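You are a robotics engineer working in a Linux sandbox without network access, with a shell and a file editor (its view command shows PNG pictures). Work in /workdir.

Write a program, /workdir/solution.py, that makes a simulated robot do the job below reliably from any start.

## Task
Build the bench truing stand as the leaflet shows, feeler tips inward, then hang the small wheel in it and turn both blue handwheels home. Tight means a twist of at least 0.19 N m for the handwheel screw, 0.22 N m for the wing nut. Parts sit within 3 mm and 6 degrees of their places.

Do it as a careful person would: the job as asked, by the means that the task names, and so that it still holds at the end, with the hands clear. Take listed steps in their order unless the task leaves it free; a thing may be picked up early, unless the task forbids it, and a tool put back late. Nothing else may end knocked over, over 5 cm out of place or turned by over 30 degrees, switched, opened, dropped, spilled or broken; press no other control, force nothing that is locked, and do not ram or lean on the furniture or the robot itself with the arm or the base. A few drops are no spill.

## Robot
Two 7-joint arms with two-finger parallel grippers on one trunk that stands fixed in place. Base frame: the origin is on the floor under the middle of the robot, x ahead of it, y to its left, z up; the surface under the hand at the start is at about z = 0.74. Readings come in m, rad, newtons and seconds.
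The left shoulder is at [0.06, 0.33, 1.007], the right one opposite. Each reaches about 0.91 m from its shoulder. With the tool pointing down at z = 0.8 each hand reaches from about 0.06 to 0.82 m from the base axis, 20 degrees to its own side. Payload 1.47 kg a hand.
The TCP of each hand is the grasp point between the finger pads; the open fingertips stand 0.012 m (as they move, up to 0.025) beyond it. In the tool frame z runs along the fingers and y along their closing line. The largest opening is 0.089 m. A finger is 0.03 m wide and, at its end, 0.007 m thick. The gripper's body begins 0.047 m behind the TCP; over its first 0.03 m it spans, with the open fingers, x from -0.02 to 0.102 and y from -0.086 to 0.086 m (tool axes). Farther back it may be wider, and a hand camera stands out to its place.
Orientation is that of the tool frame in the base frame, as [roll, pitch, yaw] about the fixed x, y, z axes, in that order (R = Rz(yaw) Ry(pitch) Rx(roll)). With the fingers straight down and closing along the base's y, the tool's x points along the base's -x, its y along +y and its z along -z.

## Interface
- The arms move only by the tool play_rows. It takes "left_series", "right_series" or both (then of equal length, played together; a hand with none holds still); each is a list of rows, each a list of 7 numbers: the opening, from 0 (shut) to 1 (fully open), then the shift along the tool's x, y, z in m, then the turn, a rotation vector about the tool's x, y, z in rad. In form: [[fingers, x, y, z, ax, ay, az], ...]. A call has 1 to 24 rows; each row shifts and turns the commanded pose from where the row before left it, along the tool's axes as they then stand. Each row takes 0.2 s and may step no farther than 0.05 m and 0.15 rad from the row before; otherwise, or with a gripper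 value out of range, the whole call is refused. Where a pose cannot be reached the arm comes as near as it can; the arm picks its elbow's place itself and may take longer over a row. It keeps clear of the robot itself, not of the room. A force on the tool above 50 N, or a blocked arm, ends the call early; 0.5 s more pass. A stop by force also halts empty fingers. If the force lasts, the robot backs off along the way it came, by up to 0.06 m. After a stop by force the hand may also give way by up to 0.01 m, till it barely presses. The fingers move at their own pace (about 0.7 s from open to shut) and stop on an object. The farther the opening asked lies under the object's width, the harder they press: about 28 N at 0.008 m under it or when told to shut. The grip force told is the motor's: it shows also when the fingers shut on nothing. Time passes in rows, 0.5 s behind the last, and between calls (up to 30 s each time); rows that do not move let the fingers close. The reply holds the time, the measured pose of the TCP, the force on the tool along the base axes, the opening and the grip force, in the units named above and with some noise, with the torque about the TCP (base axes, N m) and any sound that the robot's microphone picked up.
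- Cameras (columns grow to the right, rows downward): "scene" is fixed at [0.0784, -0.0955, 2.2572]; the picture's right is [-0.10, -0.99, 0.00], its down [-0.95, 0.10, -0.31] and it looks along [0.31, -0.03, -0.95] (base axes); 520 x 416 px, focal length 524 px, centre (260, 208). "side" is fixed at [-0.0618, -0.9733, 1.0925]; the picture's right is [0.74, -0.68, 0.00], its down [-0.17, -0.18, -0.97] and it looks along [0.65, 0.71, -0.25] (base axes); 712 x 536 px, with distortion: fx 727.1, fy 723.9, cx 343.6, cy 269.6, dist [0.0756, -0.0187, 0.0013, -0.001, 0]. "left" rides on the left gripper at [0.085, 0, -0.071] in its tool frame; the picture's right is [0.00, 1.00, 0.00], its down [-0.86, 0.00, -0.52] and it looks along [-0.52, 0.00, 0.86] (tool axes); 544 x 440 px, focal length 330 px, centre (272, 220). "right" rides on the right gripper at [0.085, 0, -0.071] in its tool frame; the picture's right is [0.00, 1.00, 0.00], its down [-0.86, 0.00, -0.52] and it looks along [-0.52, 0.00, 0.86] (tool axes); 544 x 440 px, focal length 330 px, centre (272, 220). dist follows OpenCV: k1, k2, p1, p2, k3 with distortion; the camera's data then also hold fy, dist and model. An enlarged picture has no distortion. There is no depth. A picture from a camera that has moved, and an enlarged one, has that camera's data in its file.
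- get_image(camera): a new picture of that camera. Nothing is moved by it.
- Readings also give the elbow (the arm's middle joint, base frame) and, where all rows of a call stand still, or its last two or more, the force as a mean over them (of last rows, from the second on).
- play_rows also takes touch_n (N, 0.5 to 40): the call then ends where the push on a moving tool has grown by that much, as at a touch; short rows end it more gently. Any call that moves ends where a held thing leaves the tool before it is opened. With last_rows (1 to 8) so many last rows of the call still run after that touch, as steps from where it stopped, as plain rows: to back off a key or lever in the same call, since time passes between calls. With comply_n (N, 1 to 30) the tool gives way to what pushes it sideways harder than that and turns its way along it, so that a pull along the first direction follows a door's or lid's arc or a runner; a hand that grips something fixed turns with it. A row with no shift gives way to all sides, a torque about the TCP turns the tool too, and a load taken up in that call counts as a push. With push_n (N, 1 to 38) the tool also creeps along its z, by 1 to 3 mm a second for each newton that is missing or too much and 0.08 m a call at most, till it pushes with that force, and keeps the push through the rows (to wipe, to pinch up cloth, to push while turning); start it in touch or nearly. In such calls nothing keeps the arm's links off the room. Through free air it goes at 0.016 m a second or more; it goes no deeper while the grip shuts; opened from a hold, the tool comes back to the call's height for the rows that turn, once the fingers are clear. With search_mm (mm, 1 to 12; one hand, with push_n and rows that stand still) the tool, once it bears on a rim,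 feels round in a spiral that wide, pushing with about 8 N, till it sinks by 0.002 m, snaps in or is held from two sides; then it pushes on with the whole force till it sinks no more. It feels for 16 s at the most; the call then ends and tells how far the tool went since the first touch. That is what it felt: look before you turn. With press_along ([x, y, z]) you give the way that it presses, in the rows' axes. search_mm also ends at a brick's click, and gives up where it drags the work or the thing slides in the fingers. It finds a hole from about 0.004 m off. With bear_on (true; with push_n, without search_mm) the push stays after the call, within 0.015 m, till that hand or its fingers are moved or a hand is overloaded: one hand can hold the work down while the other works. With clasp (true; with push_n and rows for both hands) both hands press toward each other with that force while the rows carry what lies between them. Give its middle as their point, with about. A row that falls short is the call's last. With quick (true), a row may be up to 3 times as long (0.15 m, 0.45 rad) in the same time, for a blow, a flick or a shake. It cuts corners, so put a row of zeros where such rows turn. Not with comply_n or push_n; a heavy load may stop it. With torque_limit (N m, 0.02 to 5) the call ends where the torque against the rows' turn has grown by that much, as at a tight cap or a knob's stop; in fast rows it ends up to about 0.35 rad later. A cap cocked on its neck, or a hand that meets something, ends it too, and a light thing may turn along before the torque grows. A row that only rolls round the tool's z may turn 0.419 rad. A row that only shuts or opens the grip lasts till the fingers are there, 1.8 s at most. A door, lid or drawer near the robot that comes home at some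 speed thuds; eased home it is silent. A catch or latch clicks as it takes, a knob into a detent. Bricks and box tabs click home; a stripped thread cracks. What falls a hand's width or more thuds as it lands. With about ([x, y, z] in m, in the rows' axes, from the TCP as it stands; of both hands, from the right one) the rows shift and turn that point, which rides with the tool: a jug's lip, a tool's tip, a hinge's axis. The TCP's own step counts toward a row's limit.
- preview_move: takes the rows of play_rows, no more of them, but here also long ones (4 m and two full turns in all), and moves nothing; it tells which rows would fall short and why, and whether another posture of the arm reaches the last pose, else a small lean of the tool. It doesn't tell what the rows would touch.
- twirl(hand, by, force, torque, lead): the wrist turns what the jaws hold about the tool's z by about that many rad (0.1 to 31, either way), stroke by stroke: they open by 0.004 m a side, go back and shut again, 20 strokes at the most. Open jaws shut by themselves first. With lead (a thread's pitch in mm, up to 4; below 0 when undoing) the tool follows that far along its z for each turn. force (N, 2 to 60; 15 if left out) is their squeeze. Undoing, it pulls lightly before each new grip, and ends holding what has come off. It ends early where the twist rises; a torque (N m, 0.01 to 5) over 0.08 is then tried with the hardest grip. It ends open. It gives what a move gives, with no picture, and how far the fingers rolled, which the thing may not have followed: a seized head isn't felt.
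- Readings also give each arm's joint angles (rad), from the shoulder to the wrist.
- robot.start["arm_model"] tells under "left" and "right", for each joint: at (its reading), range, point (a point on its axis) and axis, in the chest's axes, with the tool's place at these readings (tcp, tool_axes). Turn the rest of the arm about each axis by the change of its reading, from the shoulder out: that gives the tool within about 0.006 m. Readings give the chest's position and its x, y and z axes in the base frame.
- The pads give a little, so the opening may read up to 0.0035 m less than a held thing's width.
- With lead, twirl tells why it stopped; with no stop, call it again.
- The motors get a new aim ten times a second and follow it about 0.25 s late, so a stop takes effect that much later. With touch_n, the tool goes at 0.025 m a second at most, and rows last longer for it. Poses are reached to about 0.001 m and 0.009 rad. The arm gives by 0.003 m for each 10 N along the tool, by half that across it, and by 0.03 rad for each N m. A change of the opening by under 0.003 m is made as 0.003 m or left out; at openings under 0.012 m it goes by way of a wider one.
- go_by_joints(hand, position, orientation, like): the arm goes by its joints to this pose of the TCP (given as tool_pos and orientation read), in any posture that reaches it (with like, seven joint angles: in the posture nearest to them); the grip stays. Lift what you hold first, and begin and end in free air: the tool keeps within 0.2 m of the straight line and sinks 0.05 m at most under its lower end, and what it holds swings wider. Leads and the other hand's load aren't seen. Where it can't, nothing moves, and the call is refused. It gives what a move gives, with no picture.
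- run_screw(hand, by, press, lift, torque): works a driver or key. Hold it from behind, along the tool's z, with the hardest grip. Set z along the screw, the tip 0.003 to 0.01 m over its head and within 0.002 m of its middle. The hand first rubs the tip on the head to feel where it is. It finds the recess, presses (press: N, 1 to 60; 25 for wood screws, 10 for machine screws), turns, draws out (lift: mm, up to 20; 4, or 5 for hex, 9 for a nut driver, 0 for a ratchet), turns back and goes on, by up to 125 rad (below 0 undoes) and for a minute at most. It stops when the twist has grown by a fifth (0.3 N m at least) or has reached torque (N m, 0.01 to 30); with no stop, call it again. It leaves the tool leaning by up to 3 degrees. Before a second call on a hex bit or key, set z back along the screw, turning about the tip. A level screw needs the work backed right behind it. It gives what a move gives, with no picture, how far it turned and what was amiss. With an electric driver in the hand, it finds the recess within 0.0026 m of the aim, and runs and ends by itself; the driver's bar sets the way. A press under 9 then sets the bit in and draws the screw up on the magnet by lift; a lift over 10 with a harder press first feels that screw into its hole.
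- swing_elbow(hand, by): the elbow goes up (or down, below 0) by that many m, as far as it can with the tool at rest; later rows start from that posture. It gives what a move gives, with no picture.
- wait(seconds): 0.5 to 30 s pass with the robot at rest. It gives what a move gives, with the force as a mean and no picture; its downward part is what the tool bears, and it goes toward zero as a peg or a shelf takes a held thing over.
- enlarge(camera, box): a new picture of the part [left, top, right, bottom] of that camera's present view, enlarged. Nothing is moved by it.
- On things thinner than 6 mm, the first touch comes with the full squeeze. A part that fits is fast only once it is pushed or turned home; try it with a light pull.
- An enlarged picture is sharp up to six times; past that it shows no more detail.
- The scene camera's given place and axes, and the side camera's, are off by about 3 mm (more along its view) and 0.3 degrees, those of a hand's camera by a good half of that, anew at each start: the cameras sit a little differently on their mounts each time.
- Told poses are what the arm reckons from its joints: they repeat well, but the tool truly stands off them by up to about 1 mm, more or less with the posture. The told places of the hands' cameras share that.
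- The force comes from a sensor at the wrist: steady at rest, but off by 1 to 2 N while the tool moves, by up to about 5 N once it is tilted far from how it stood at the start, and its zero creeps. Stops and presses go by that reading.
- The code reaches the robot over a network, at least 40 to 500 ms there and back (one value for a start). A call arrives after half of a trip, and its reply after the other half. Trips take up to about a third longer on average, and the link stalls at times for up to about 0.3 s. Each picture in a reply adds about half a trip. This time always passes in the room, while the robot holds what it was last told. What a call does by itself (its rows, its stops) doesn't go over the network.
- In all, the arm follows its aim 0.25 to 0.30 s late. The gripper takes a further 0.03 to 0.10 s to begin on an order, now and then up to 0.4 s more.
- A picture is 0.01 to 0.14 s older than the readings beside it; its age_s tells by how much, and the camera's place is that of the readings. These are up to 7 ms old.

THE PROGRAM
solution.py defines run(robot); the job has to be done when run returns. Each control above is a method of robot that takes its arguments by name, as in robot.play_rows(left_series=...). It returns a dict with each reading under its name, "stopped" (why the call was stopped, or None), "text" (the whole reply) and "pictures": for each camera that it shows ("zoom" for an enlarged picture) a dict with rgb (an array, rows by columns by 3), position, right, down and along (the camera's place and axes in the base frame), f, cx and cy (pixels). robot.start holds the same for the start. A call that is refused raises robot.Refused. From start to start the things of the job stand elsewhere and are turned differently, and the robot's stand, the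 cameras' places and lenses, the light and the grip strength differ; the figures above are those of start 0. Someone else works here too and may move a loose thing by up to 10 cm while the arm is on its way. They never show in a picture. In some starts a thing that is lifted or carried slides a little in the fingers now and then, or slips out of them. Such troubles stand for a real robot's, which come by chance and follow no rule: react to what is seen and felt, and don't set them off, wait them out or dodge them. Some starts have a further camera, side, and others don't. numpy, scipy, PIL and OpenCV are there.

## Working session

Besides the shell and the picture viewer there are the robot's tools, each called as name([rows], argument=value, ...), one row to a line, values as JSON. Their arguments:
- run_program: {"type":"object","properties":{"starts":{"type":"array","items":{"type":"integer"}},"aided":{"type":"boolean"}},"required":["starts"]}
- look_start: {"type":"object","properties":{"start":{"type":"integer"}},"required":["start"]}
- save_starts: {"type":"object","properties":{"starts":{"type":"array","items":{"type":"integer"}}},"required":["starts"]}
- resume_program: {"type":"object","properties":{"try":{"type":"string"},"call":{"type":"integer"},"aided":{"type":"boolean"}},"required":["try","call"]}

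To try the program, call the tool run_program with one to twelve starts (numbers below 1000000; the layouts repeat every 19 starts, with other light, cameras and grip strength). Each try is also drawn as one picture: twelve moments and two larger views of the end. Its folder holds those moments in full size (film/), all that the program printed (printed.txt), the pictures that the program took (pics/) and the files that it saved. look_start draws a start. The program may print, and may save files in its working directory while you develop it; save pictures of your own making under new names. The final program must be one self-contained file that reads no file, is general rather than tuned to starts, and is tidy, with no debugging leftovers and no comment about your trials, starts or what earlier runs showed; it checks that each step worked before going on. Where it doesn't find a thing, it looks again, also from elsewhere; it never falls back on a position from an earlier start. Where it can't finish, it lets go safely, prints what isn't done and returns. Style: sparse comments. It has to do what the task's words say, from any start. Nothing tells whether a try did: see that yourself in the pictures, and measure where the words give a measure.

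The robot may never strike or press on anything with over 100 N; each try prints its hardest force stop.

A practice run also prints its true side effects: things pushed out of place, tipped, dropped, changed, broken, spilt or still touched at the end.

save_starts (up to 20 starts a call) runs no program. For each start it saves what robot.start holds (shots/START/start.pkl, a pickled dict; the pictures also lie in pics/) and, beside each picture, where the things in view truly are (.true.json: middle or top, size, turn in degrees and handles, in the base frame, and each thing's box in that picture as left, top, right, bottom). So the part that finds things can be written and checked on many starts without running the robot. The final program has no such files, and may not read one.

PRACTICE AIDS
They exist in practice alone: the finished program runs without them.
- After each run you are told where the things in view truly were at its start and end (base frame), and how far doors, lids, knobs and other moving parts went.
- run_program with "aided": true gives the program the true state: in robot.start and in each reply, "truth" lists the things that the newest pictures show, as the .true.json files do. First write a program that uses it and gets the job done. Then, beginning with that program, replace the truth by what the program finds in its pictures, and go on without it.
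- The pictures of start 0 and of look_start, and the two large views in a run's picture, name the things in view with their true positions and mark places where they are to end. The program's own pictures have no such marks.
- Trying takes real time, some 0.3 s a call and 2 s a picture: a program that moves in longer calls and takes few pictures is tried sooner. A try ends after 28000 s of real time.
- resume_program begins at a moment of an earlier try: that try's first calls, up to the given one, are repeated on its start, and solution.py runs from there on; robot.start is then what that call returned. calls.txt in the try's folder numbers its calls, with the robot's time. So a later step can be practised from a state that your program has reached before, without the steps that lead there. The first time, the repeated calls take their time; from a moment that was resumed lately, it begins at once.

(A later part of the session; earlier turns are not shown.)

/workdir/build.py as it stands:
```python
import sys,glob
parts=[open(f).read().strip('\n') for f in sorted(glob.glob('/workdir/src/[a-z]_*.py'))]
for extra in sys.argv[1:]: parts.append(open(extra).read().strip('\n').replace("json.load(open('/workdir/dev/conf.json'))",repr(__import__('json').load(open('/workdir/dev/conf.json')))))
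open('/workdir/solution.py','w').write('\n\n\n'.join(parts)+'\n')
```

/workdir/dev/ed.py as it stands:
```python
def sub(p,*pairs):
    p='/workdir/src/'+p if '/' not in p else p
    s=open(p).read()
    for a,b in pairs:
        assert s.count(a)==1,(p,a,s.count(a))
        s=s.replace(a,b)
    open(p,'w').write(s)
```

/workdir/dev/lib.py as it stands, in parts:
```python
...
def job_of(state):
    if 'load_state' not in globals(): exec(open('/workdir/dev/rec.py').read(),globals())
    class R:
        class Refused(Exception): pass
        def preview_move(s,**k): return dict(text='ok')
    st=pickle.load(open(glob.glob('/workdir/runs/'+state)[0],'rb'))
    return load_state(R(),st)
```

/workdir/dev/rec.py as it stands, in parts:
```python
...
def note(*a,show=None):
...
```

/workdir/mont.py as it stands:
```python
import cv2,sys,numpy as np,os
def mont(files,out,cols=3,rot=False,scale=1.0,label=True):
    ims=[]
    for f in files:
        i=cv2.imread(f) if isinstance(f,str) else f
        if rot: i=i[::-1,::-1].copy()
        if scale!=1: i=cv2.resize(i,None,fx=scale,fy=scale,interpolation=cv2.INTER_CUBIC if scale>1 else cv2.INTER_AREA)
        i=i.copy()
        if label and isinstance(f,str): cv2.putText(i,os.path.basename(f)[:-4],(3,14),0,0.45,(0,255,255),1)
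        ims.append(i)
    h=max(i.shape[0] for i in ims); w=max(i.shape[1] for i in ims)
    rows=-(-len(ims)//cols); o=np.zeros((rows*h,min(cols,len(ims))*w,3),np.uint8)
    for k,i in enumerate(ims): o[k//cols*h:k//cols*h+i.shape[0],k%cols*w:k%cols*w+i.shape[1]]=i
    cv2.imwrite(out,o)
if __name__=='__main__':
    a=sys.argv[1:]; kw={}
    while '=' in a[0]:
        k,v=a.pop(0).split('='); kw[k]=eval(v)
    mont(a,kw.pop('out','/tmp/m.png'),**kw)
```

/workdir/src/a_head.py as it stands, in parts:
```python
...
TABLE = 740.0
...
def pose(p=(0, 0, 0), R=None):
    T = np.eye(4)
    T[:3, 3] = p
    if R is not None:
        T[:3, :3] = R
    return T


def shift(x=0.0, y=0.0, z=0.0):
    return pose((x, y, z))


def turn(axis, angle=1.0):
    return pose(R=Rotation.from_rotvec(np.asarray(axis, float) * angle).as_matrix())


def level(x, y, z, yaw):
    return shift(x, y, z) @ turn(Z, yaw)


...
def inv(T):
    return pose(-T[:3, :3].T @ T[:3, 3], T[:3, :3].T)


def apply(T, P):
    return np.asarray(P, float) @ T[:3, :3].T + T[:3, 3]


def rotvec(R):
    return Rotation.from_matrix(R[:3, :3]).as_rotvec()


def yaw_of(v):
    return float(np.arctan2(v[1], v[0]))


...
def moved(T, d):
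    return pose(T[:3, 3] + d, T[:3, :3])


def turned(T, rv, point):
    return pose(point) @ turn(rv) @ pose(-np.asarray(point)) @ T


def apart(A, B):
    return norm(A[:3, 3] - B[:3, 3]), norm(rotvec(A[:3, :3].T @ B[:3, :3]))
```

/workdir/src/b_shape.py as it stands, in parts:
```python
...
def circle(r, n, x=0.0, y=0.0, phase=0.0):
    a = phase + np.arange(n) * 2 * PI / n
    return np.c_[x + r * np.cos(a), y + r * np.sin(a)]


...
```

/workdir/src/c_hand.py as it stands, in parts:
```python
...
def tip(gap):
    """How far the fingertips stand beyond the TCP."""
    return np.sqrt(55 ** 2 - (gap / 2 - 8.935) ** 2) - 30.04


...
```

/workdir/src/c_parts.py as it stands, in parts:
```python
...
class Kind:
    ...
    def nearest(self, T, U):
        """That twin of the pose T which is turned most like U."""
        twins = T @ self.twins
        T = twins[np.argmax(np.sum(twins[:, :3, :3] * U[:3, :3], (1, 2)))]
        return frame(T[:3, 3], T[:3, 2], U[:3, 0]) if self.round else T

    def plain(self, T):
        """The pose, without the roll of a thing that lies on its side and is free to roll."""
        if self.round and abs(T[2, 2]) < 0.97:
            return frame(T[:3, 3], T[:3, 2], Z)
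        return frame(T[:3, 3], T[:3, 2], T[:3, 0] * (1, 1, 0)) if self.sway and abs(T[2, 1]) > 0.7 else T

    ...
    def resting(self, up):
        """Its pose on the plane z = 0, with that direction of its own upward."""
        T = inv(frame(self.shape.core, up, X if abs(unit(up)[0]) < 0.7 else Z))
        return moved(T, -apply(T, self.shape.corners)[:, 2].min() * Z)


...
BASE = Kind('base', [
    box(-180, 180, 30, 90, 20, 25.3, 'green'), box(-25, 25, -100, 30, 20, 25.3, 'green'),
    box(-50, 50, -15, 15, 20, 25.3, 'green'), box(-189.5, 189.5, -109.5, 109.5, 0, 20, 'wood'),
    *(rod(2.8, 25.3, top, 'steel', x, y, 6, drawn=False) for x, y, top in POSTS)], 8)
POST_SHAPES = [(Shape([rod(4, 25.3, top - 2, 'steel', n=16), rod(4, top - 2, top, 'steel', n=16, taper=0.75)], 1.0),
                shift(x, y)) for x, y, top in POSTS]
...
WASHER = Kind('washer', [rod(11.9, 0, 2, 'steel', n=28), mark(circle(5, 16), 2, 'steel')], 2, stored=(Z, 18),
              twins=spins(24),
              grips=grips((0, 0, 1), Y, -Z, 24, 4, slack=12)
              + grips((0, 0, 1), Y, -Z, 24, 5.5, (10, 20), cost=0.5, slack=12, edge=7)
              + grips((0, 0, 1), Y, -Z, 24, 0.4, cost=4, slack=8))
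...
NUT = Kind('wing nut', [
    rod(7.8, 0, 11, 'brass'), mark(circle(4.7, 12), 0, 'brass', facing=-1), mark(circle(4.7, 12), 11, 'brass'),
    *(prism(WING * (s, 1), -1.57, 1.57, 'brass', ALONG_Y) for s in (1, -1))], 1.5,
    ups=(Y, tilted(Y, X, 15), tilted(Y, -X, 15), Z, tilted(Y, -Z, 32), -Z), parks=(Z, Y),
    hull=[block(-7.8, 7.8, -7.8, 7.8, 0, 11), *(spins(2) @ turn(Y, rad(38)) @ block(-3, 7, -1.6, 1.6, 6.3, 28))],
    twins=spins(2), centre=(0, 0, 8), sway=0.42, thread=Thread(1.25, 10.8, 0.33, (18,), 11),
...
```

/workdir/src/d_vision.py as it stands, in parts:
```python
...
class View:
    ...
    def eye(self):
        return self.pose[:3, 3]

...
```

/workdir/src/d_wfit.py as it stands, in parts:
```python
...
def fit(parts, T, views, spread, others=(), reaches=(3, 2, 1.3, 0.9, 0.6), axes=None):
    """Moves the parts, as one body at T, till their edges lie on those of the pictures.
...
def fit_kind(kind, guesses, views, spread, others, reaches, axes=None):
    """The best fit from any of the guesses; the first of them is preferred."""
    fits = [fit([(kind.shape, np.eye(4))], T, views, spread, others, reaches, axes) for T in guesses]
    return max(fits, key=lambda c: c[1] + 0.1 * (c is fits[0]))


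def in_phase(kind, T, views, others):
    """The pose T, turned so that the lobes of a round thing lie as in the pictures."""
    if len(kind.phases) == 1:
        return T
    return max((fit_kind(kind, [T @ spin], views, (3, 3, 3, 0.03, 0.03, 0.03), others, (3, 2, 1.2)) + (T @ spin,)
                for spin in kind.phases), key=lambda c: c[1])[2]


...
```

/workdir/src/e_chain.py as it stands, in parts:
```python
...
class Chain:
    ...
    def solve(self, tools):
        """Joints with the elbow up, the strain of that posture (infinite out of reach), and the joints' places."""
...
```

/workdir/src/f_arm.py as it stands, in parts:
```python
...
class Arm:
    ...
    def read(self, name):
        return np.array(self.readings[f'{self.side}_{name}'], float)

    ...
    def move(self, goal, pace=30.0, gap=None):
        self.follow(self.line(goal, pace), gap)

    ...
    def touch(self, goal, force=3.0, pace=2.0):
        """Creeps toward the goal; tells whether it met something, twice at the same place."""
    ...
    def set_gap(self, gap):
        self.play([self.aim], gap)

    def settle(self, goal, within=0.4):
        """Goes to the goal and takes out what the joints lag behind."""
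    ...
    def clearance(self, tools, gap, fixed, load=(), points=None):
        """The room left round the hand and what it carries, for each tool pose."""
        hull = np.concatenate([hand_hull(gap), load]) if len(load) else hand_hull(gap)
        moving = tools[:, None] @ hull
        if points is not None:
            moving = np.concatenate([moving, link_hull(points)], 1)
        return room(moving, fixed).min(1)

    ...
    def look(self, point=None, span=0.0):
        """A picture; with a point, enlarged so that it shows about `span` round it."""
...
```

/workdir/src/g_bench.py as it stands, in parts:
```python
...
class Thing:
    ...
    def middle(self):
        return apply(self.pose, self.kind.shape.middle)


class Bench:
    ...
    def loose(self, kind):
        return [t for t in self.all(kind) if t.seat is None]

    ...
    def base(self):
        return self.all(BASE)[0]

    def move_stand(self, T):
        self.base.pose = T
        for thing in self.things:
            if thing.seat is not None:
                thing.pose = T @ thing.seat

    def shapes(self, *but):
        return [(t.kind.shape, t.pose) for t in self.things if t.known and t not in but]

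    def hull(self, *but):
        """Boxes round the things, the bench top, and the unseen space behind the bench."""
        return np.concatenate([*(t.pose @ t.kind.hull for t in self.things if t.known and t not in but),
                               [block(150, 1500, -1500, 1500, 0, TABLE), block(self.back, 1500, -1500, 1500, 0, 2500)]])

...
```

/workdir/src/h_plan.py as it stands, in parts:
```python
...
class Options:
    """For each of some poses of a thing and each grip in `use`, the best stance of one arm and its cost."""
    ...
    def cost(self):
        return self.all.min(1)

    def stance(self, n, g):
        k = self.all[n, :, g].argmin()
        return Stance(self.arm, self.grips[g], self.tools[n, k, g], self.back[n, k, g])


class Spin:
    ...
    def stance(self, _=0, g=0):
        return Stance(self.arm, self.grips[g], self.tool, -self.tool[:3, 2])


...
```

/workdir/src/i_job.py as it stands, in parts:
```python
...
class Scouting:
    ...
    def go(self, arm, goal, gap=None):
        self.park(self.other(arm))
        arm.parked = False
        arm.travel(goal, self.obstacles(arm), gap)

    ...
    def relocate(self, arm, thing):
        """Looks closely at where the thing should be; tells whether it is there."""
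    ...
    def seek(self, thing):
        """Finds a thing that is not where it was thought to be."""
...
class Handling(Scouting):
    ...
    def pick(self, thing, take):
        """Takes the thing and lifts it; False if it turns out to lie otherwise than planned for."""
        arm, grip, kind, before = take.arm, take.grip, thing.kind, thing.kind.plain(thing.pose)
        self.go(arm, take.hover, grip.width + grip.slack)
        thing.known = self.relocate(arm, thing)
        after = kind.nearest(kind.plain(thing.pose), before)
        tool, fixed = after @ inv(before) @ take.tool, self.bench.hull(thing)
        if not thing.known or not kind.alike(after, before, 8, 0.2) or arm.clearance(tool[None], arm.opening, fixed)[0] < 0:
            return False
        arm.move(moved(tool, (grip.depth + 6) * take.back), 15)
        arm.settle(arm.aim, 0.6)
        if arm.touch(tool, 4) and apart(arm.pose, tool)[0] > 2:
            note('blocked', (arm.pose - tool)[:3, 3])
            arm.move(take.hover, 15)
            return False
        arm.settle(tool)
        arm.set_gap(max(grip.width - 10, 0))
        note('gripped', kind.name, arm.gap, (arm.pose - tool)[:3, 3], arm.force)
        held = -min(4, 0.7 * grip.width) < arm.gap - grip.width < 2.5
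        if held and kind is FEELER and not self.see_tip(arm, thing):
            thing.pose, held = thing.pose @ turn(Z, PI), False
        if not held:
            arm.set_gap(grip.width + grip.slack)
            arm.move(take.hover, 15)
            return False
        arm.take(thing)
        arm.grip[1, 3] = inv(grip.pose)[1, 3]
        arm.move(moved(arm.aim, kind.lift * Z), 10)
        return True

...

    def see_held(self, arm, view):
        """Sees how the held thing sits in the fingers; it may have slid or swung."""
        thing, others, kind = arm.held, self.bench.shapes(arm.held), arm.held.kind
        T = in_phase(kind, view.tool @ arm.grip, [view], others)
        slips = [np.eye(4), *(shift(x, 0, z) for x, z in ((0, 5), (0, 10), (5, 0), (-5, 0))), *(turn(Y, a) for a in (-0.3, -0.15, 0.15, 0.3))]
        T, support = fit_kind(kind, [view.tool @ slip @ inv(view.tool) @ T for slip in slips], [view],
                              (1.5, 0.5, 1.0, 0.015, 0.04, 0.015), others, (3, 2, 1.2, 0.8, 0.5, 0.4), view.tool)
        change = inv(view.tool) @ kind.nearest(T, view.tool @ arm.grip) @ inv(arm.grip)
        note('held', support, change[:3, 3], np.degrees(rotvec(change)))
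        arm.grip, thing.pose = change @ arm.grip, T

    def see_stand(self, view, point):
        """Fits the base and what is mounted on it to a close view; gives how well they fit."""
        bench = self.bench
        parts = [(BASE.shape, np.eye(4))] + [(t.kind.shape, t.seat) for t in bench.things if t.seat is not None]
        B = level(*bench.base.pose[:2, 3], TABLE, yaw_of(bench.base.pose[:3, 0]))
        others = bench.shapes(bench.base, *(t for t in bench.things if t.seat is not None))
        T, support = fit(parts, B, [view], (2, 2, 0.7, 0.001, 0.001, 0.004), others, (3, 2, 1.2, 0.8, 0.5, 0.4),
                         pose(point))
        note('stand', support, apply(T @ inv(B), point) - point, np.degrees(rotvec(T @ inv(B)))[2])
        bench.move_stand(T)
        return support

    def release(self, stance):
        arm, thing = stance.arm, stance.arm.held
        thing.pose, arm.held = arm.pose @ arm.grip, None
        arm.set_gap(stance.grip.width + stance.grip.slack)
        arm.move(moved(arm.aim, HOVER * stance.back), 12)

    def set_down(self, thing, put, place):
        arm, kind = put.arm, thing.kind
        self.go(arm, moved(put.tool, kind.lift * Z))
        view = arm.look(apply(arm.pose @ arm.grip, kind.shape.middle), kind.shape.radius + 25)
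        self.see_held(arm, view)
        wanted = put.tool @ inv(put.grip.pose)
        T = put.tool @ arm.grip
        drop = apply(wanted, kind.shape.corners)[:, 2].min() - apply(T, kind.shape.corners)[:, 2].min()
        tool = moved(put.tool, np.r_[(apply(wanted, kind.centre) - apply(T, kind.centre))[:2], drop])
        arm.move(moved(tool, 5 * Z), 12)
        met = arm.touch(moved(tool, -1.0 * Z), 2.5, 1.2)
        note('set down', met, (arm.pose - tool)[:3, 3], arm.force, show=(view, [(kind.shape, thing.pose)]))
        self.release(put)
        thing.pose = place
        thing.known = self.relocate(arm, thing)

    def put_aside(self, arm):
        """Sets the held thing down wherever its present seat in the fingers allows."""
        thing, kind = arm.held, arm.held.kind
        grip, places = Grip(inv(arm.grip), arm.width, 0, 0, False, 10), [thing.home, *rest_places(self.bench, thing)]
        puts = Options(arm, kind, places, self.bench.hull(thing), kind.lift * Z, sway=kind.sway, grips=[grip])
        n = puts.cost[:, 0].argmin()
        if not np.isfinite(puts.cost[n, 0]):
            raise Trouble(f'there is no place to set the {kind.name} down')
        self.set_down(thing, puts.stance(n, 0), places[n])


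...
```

View /tmp/m.png

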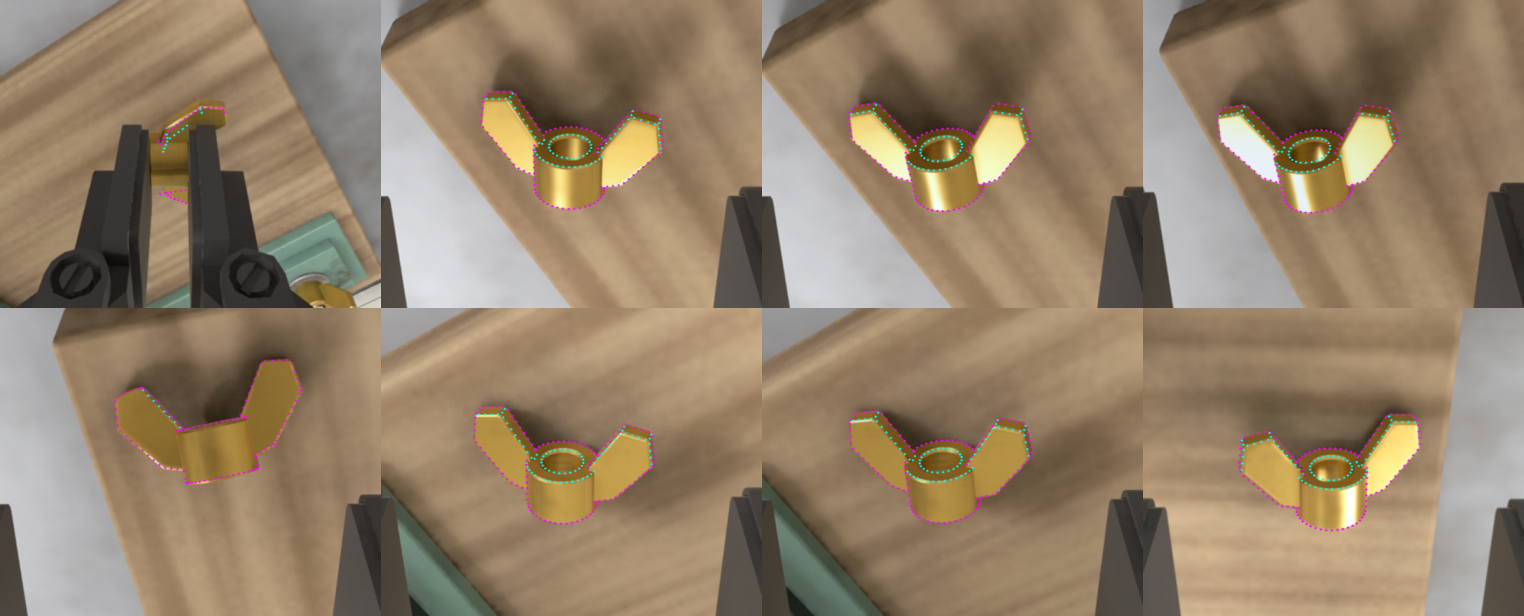

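```bash
cd /workdir && python3 - <<'EOF'
exec(open('/workdir/dev/ed.py').read())
s=open('src/i_job.py').read()
a=s.index("        arm.move(moved(tool, (grip.depth + 6) * take.back), 15)"); b=s.index("        held = -min(4, 0.7")
s=s[:a]+'''        arm.move(moved(tool, (grip.depth + 6) * take.back), 15)
        arm.settle(arm.aim, 0.6)
        low = kind in (NUT, WASHER) and arm.clearance(tool[None], grip.width, fixed)[0] < 1.6
        if arm.touch(tool, 4) and apart(arm.pose, tool)[0] > 2:
            note('blocked', (arm.pose - tool)[:3, 3])
            arm.move(take.hover, 15)
            return False
        arm.settle(tool)
        if low:
            arm.touch(moved(tool, -4.5 * Z), 2, 0.8)
            note('floor', (arm.pose - tool)[:3, 3], arm.force)
        arm.set_gap(max(grip.width - 10, 0))
        note('gripped', kind.name, arm.gap, (arm.pose - tool)[:3, 3], arm.force)
'''+s[b:]
a=s.index("    def see_held("); b=s.index("    def release(")
s=s[:a]+'''    def see_held(self, arm, view):
        """Sees how the held thing sits in the fingers; it may have slid or swung."""
        thing, kind = arm.held, arm.held.kind
        others, pads = self.bench.shapes(thing), view.tool @ shift(z=tip(arm.gap) - 6)
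        reaches, T = (3, 2, 1.2, 0.8, 0.5, 0.4), in_phase(kind, view.tool @ arm.grip, [view], others)
        slips = [np.eye(4), *(shift(x, 0, z) for x, z in ((0, 5), (0, 10), (5, 0), (-5, 0))),
                 *(turn(Y, a) for a in (-0.5, -0.3, -0.15, 0.15, 0.3, 0.5)), *(turn(X, a) for a in (-0.25, 0.25))]
        firm = fit_kind(kind, [T], [view], (1.5, 0.5, 0.2, 0.006, 0.006, 0.015), others, reaches, pads)
        slid = fit_kind(kind, [pads @ slip @ inv(pads) @ T for slip in slips], [view],
                        (1.5, 0.5, 1.0, 0.03, 0.05, 0.03), others, reaches, pads)
        T, support = slid if slid[1] > firm[1] + 0.1 else firm
        change = inv(pads) @ kind.nearest(T, view.tool @ arm.grip) @ inv(view.tool @ arm.grip) @ pads
        note('held', firm[1], slid[1], change[:3, 3], np.degrees(rotvec(change)))
        thing.pose = kind.nearest(T, view.tool @ arm.grip)
        arm.grip = inv(view.tool) @ thing.pose
        return support

    def see_stand(self, view, point):
        """Fits the base and what is mounted on it to a close view; gives how well they fit."""
        bench, mounted = self.bench, [t for t in self.bench.things if t.seat is not None]
        parts = [(BASE.shape, np.eye(4)), *POST_SHAPES, *((t.kind.shape, t.seat) for t in mounted)]
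        B = level(*bench.base.pose[:2, 3], TABLE, yaw_of(bench.base.pose[:3, 0]))

        def fitted(T, reaches):
            return fit(parts, level(*T[:2, 3], TABLE, yaw_of(T[:3, 0])), [view], (2, 2, 0.7, 0.001, 0.001, 0.004),
                       bench.shapes(bench.base, *mounted), reaches, pose(point))

        tries = [fitted(moved(B, np.r_[d, 0]), (3, 2, 1.2, 0.8)) for d in ((0, 0), *circle(4, 6))]
        T, support = fitted(max(tries, key=lambda c: c[1])[0], (1.5, 1.2, 0.8, 0.6, 0.5, 0.4))
        note('stand', support, apply(T @ inv(B), point) - point, np.degrees(rotvec(T @ inv(B)))[2])
        bench.move_stand(T)
        return support

'''+s[b:]
a=s.index("    def set_down("); b=s.index("    def put_aside(")
s=s[:a]+'''    def set_down(self, thing, put, place):
        arm, kind = put.arm, thing.kind
        self.go(arm, moved(put.tool, kind.lift * Z))
        view = arm.look(apply(arm.pose @ arm.grip, kind.shape.middle), kind.shape.radius + 25)
        self.see_held(arm, view)
        wanted = put.tool @ inv(put.grip.pose)
        wanted = kind.nearest(wanted, put.tool @ arm.grip)

        def posed(share):
            tool = turned(put.tool, share * rotvec(wanted @ inv(put.tool @ arm.grip)), put.tool[:3, 3])
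            T = tool @ arm.grip
            drop = apply(wanted, kind.shape.corners)[:, 2].min() - apply(T, kind.shape.corners)[:, 2].min()
            return moved(tool, np.r_[(apply(wanted, kind.centre) - apply(T, kind.centre))[:2], drop])

        tools = np.array([posed(share) for share in (1, 0.7, 0.4, 0)])
        free = arm.clearance(tools, arm.gap + put.grip.slack, self.bench.hull(thing))
        tool = tools[np.argmax(np.minimum(free, -0.5))]
        arm.move(moved(tool, 6 * Z), 12)
        met = arm.touch(moved(tool, -2.5 * Z), 2.5, 1.2)
        note('set down', met, free, (arm.pose - tool)[:3, 3], arm.force, show=(view, [(kind.shape, thing.pose)]))
        self.release(put)
        thing.pose = place
        thing.known = self.relocate(arm, thing)

'''+s[b:]
open('src/i_job.py','w').write(s)
EOF
cat > dev/x5.py <<'EOF'
b=job.bench; thing=[t for t in b.loose(NUT) if abs(t.middle[2]-768)<9][0]; arm=job.arms[1]
job.seek(thing)
for k in range(8):
    take=Options(arm,NUT,[NUT.plain(thing.pose)],b.hull(thing),30*Z)
    g=2+int(np.argmin(take.cost[0,2:4])); 
    if not np.isfinite(take.cost[0,g]): note('no grip',thing.pose[2]); break
    note('TRY',k,g,'up',thing.pose[2,:3]); st=take.stance(0,g)
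    if job.pick(thing,st):
        v=arm.look(apply(arm.pose@arm.grip,NUT.shape.middle),40); job.see_held(arm,v); note('lifted',thing.pose[2,:3],show=(v,[(NUT.shape,thing.pose)]))
        T=b.base.pose@level(-110,-50,20,yaw_of((inv(b.base.pose)@thing.pose)[:3,0]))@NUT.resting(Y if thing.pose[2,1]>0 else -Y) if 0 else None
        tool=turned(moved(st.tool,4*Z),st.tool[:3,0]*0.2*(-1)**k,thing.middle-30*Z); arm.move(moved(tool,5*Z)); arm.touch(moved(tool,-6*Z),2); job.release(st)
    if not job.relocate(arm,thing): job.seek(thing)
EOF
echo '{"state":"025_start14/state_trouble_457.pkl","call":482,"script":"x5.py"}' > dev/conf.json; python3 build.py dev/rec.py
```

```text
(no output)
```

resume_program(try="025_start14", call=482, aided=true)

```text
start 14: the program ran to its end; ended at 926 s after 151 calls; force stops 0; side effects: none; picture: runs/027_start14/film.png
truly, at the start (base frame, m): stand base middle [0.381, 0.015, 0.762], turned -89.0 degrees; stand upright middle [0.515, -0.26, 0.823], turned 4.0 degrees; stand upright middle [0.499, 0.273, 0.823], turned -15.0 degrees; stud washer middle [0.565, -0.367, 0.759], turned -90.0 degrees; stud washer middle [0.51, -0.367, 0.759], turned -90.0 degrees; stud washer middle [0.455, -0.367, 0.759], turned -90.0 degrees; gauge bar middle [0.301, -0.462, 0.751], turned 3.0 degrees; rim feeler middle [0.391, -0.423, 0.785], turned 0.0 degrees; rim feeler middle [0.391, -0.367, 0.785], turned 0.0 degrees; small spoked wheel middle [0.49, 0.395, 0.858], turned 173.0 degrees; wing nut middle [0.463, -0.308, 0.748], turned 8.0 degrees; wing nut middle [0.609, -0.263, 0.748], turned 87.0 degrees; wing nut middle [0.436, -0.502, 0.748], turned 143.0 degrees; handwheel screw middle [0.275, -0.307,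 0.773], turned 167.0 degrees; handwheel screw middle [0.321, 0.298, 0.773], turned 23.0 degrees; leaflet middle [0.617, 0.008, 0.873], turned -90.0 degrees
truly, at the end (base frame, m): stand base middle [0.381, 0.015, 0.762], turned -89.0 degrees; stand upright middle [0.443, -0.094, 0.849], turned -97.0 degrees; stand upright middle [0.44, 0.126, 0.849], turned -92.0 degrees; stud washer middle [0.301, 0.014, 0.773], turned 138.0 degrees; stud washer middle [0.443, -0.134, 0.773], turned 136.0 degrees; stud washer middle [0.439, 0.165, 0.773], turned -151.0 degrees; gauge bar middle [0.34, 0.014, 0.777], turned -89.0 degrees; rim feeler middle [0.392, -0.422, 0.785], turned 0.0 degrees; rim feeler middle [0.392, -0.366, 0.785], turned 0.0 degrees; small spoked wheel middle [0.49, 0.395, 0.858], turned 173.0 degrees; wing nut middle [0.251, 0.124, 0.748], turned -77.0 degrees; wing nut middle [0.439, 0.166, 0.785], turned 117.0 degrees; wing nut middle [0.436, -0.502, 0.748], turned 143.0 degrees; handwheel screw middle [0.275, -0.307, 0.773], turned 167.0 degrees; handwheel screw middle [0.321, 0.298, 0.773], turned 23.0 degrees; screw cradle middle [0.32, 0.305, 0.758], turned 105.0 degrees
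```

```bash
cd /workdir && ./lg 027 0 9999 110 | cut -c1-240 | tr '\n' ' ' | sed 's/TRY/\nTRY/g; s/wing nut//g' | cut -c1-520
```

```text
 482 resumed 752.90 752.90;  491 seek  (292 174 769) [(((303 82 769)), ((-0.3 1 -0)))]; 
TRY 0 2 up (-0.3 1 -0);  498 relocate  0.65 (1.4 -0.7 -0) 0.72 ERR (-1.1 3.2 0.6);  508 floor (-0.1 -0 -3) (-0.2 -0.5 1.3);  509 gripped  39.20 (0.6 0.6 -1.8) (1.1 0.8 3);  511 held 0.74 0.74 (0.6 -1.2 0.1) (-0.1 -0.2 0.7); lifted (-0.3 1 0);  517 relocate  0.07 (-1.8 1.7 -4.5) 11.78 ERR (-1.3 -3.4 0.6); searched 0.55 (-0.6 9.2 -4.5) ERR (-0 2.8 0.6); 
TRY 1 2 up (0.3 1 0);  520 relocate  0.61 (0.1 0 -0) 0.16 ERR (0.1 2.8 0.6);  529 floor (-0.1 0.1 -3.6) (-0.8 -0.1 1.9);  530 gripped  39.20 (0.1 0.6 -1.7) (-0.5 -1.7 6.5);  532 held 0.71 0.72 (-0.8 -1.4 0) (-0.4 0.2 2.3); lifted (0.3 1 -0);  538 relocate  0.09 (-2.7 1.1 -3.5) 2.18 ERR (5 7.6 1.6); searched 0.56 (-8 -5.1 -4.2) ERR (-0.5 3.2 0.6); 
TRY 2 2 up (-0.3 1 0);  541 relocate  0.59 (-0.1 -0.5 -0) 0.18 ERR (-0.5 2.8 0.6);  551 floor (0.1 -0.4 -3.3) (-0.1 0.1 0.3);  552 gripped  39.20 (0 0.6 -1.7) (-0.2 -0.2 3.4);  554 held 0.70 0.71 (-0.5 -1.1 0) (-0.2 -0.2 0.8); lifted (-0.3 1 0);  561 relocate  0.07 (-1.6 1.7 -4.3) 11.17 ERR (-2.9 -3.9 0.6); searched 0.53 (0.3 8.8 -4.3) ERR (-1.1 2.2 0.6); 
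TRY 3 2 up (0.3 1 0);  564 relocate  0.60 (0.2 0.5 -0) 0.17 ERR (-0.8 2.7 0.6);  574 floor (0.4 -0.2 -3.5) (0.3 0.2 0.9);  575 gripped  39.20 (0.5 -0.1 -1.9) (-0.5 -0.7 4.2);  577 held 0.68 0.70 (-0.2 -1.3 0.1) (-0.3 0.1 1.8); lifted (0.3 1 -0);  583 relocate  0.08 (-1.7 1.8 -0.9) 9.99 ERR (7.7 7 3.5); searched 0.57 (-10.6 -5.7 -4.3) ERR (-1.3 3.5 0.6); 
TRY 4 2 up (-0.3 1 0);  586 relocate  0.65 (0 -0.1 0) 0.30 ERR (-1.2 3.4 0.6);  596 floor (-0.6 -0.2 -3.6) (-0.2 -0.2 0.6);  597 gripped  39.20 (0.3 0.6 -1.8) (0.5 0.5 3);  599 held 0.64 0.66 (-0.3 -1.1 0.1) (0 -0.1 -0.1); lifted (-0.3 1 0);  605 relocate  0.08 (0.4 1.6 -4.3) 11.27 ERR (-1.4 -2.9 0.6); searched 0.55 (0.8 8.6 -4.3) ERR (-1.1 3.1 0.6); 
TRY 5 2 up (0.3 1 0);  608 relocate  0.59 (-0.1 0.3 -0) 0.10 ERR (-1.2 3.4 0.6);  619 floor (-0 -0 -3.5) (0.1 -0.3 0.8);  620 gripped  38.80 (0.4 0.7 -1.9) (0.3 -0.3 3.5);  622 held 0.66 0.66 (-0.5 -1.3 0.1) (-0.3 0.1 2.8); lifted (0.3 1 -0);  628 relocate  0.03 (-1.5 1.5 1.9) 7.23 ERR (31.1 -14.8 24.6);  629 elbow (0.8 0.4 0.3 1.9 -0.1 1.1 1.8);  633 seek  (286 105 773) [(((250 125 748)), ((-0.3 1 0)))]; no grip (-0.3 1 0 747.9);  
```

```bash
cd /workdir && ./lg 025:31 664 700 140 | cut -c1-260;  ./lg 025:31 815 840 240 | cut -c1-400; cat > /tmp/t.py <<'EOF'
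exec(open('/workdir/dev/lib.py').read())
for st in('025_start31/state_trouble_830*','025_start31/state_trouble_835*','025_start31/state_trouble_837*'):
    job=job_of(st); a=job.arms[0]; print(a.pose[:3,3],a.pose[:3,2],a.pose[:3,0],a.aim[:3,3],a.joints,a.chain.solve(a.pose[None])[:2],a.force, a.held.home[:3,3])
print(a.chain.limits.T)
EOF
python3 /tmp/t.py; sed -n '829,838p' runs/025_start31/calls.txt
```

```text
665 held 0.65 (1.3 -0 0.8) (-0.2 -0 -0.1); stand 0.57 (0.2 -0.2 -0.5) 0.01; aim (-1.2 -0.1 0.2); 
671 in 5.75 (0.1 0.6 5.8) (0.3 1.1 -0.9); 
674 wiggled 2.15 (0.1 -0.3 2.1) (0.5 0.4 -0.7); 
675 TROUBLE the wheel does not go in; === site trouble; 
679 held 0.32 (0.5 -0 0.1) (0.3 -0 -0); 
682 set down True (1.4 0.7 12.9) (0 0.3 -1.8); 
685 relocate wheel 0.74 (0.1 -0.2 0) 0.31; plan wheel left 3 True; 
688 relocate wheel 0.75 (0.1 0.1 0) 0.02; 
697 gripped wheel 25.50 (0.4 -0.1 0.4) (-0.1 0.3 0.8); 

816 wiggled 10.54 (0.2 -0.3 10.5) (0.2 -0.9 -0.5); 
820 held 0.58 (0.3 -0 -0.1) (0.6 0 0.1); stand 0.59 (0 -0.2 -0.3) 0.00; aim (-0.1 -0.2 -0.1); 
826 in 3.34 (0.4 -0 3.3) (0.7 0.2 -1.2); 
829 wiggled 3.44 (0 0.1 3.4) (0.1 0.2 -0.6); 
830 TROUBLE the wheel does not go in; === site trouble; 
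834 held 0.35 (2.2 0.2 0.9) (-0.2 -0 0.1); 
835 TROUBLE the left arm did not arrive (None); === site trouble; 
837 TROUBLE the left arm did not arrive (None); === site trouble; Traceback (most recent call last):; File "solution.py", line 2048, in run; File "solution.py", line 1980, in work; <run_path>.Trouble: gave up; 
[ 613.2    16.42 1055.4 ] [ 0.34 -0.01 -0.94] [ 0.94 -0.    0.34] [ 613.58   16.82 1055.36] [ 0.38  0.32  0.24  1.49 -0.29  1.07  0.69] (array([[ 0.58,  0.31, -0.01,  1.49, -0.2 ,  1.05,  0.64]]), array([0.])) [-0.1  0.3 -3.4] [628.84 468.47 857.79]
[624.4  467.02 992.2 ] [ 0.34  0.16 -0.93] [0.82 0.44 0.38] [624.4  467.02 992.2 ] [-0.09  0.1  -0.13  1.98 -0.1   0.69  0.34] (array([[-0.22,  0.1 , -0.  ,  1.98, -0.12,  0.68,  0.35]]), array([0.])) [-1.4  1.9 15.9] [628.84 468.47 857.79]
[ 619.4   464.22 1001.5 ] [ 0.27  0.14 -0.95] [0.85 0.43 0.31] [ 619.4   464.22 1001.5 ] [-0.09  0.12 -0.12  1.9  -0.09  0.82  0.31] (array([[-0.21,  0.12, -0.  ,  1.9 , -0.11,  0.82,  0.33]]), array([0.])) [ 0.4  0.6 -2.9] [628.84 468.47 857.79]
[[-3.05 -2.02 -3.05 -0.05 -3.05 -1.66 -3.05]
 [ 3.05  2.06  3.05  3.16  3.05  3.11  3.05]]
829 1404.3 s play_rows
830 1406.0 s play_rows
831 1406.4 s preview_move
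832 1410.9 s play_rows
833 1412.2 s play_rows
834 1412.4 s enlarge
835 1414.2 s play_rows
836 1414.5 s preview_move
837 1415.7 s play_rows
```

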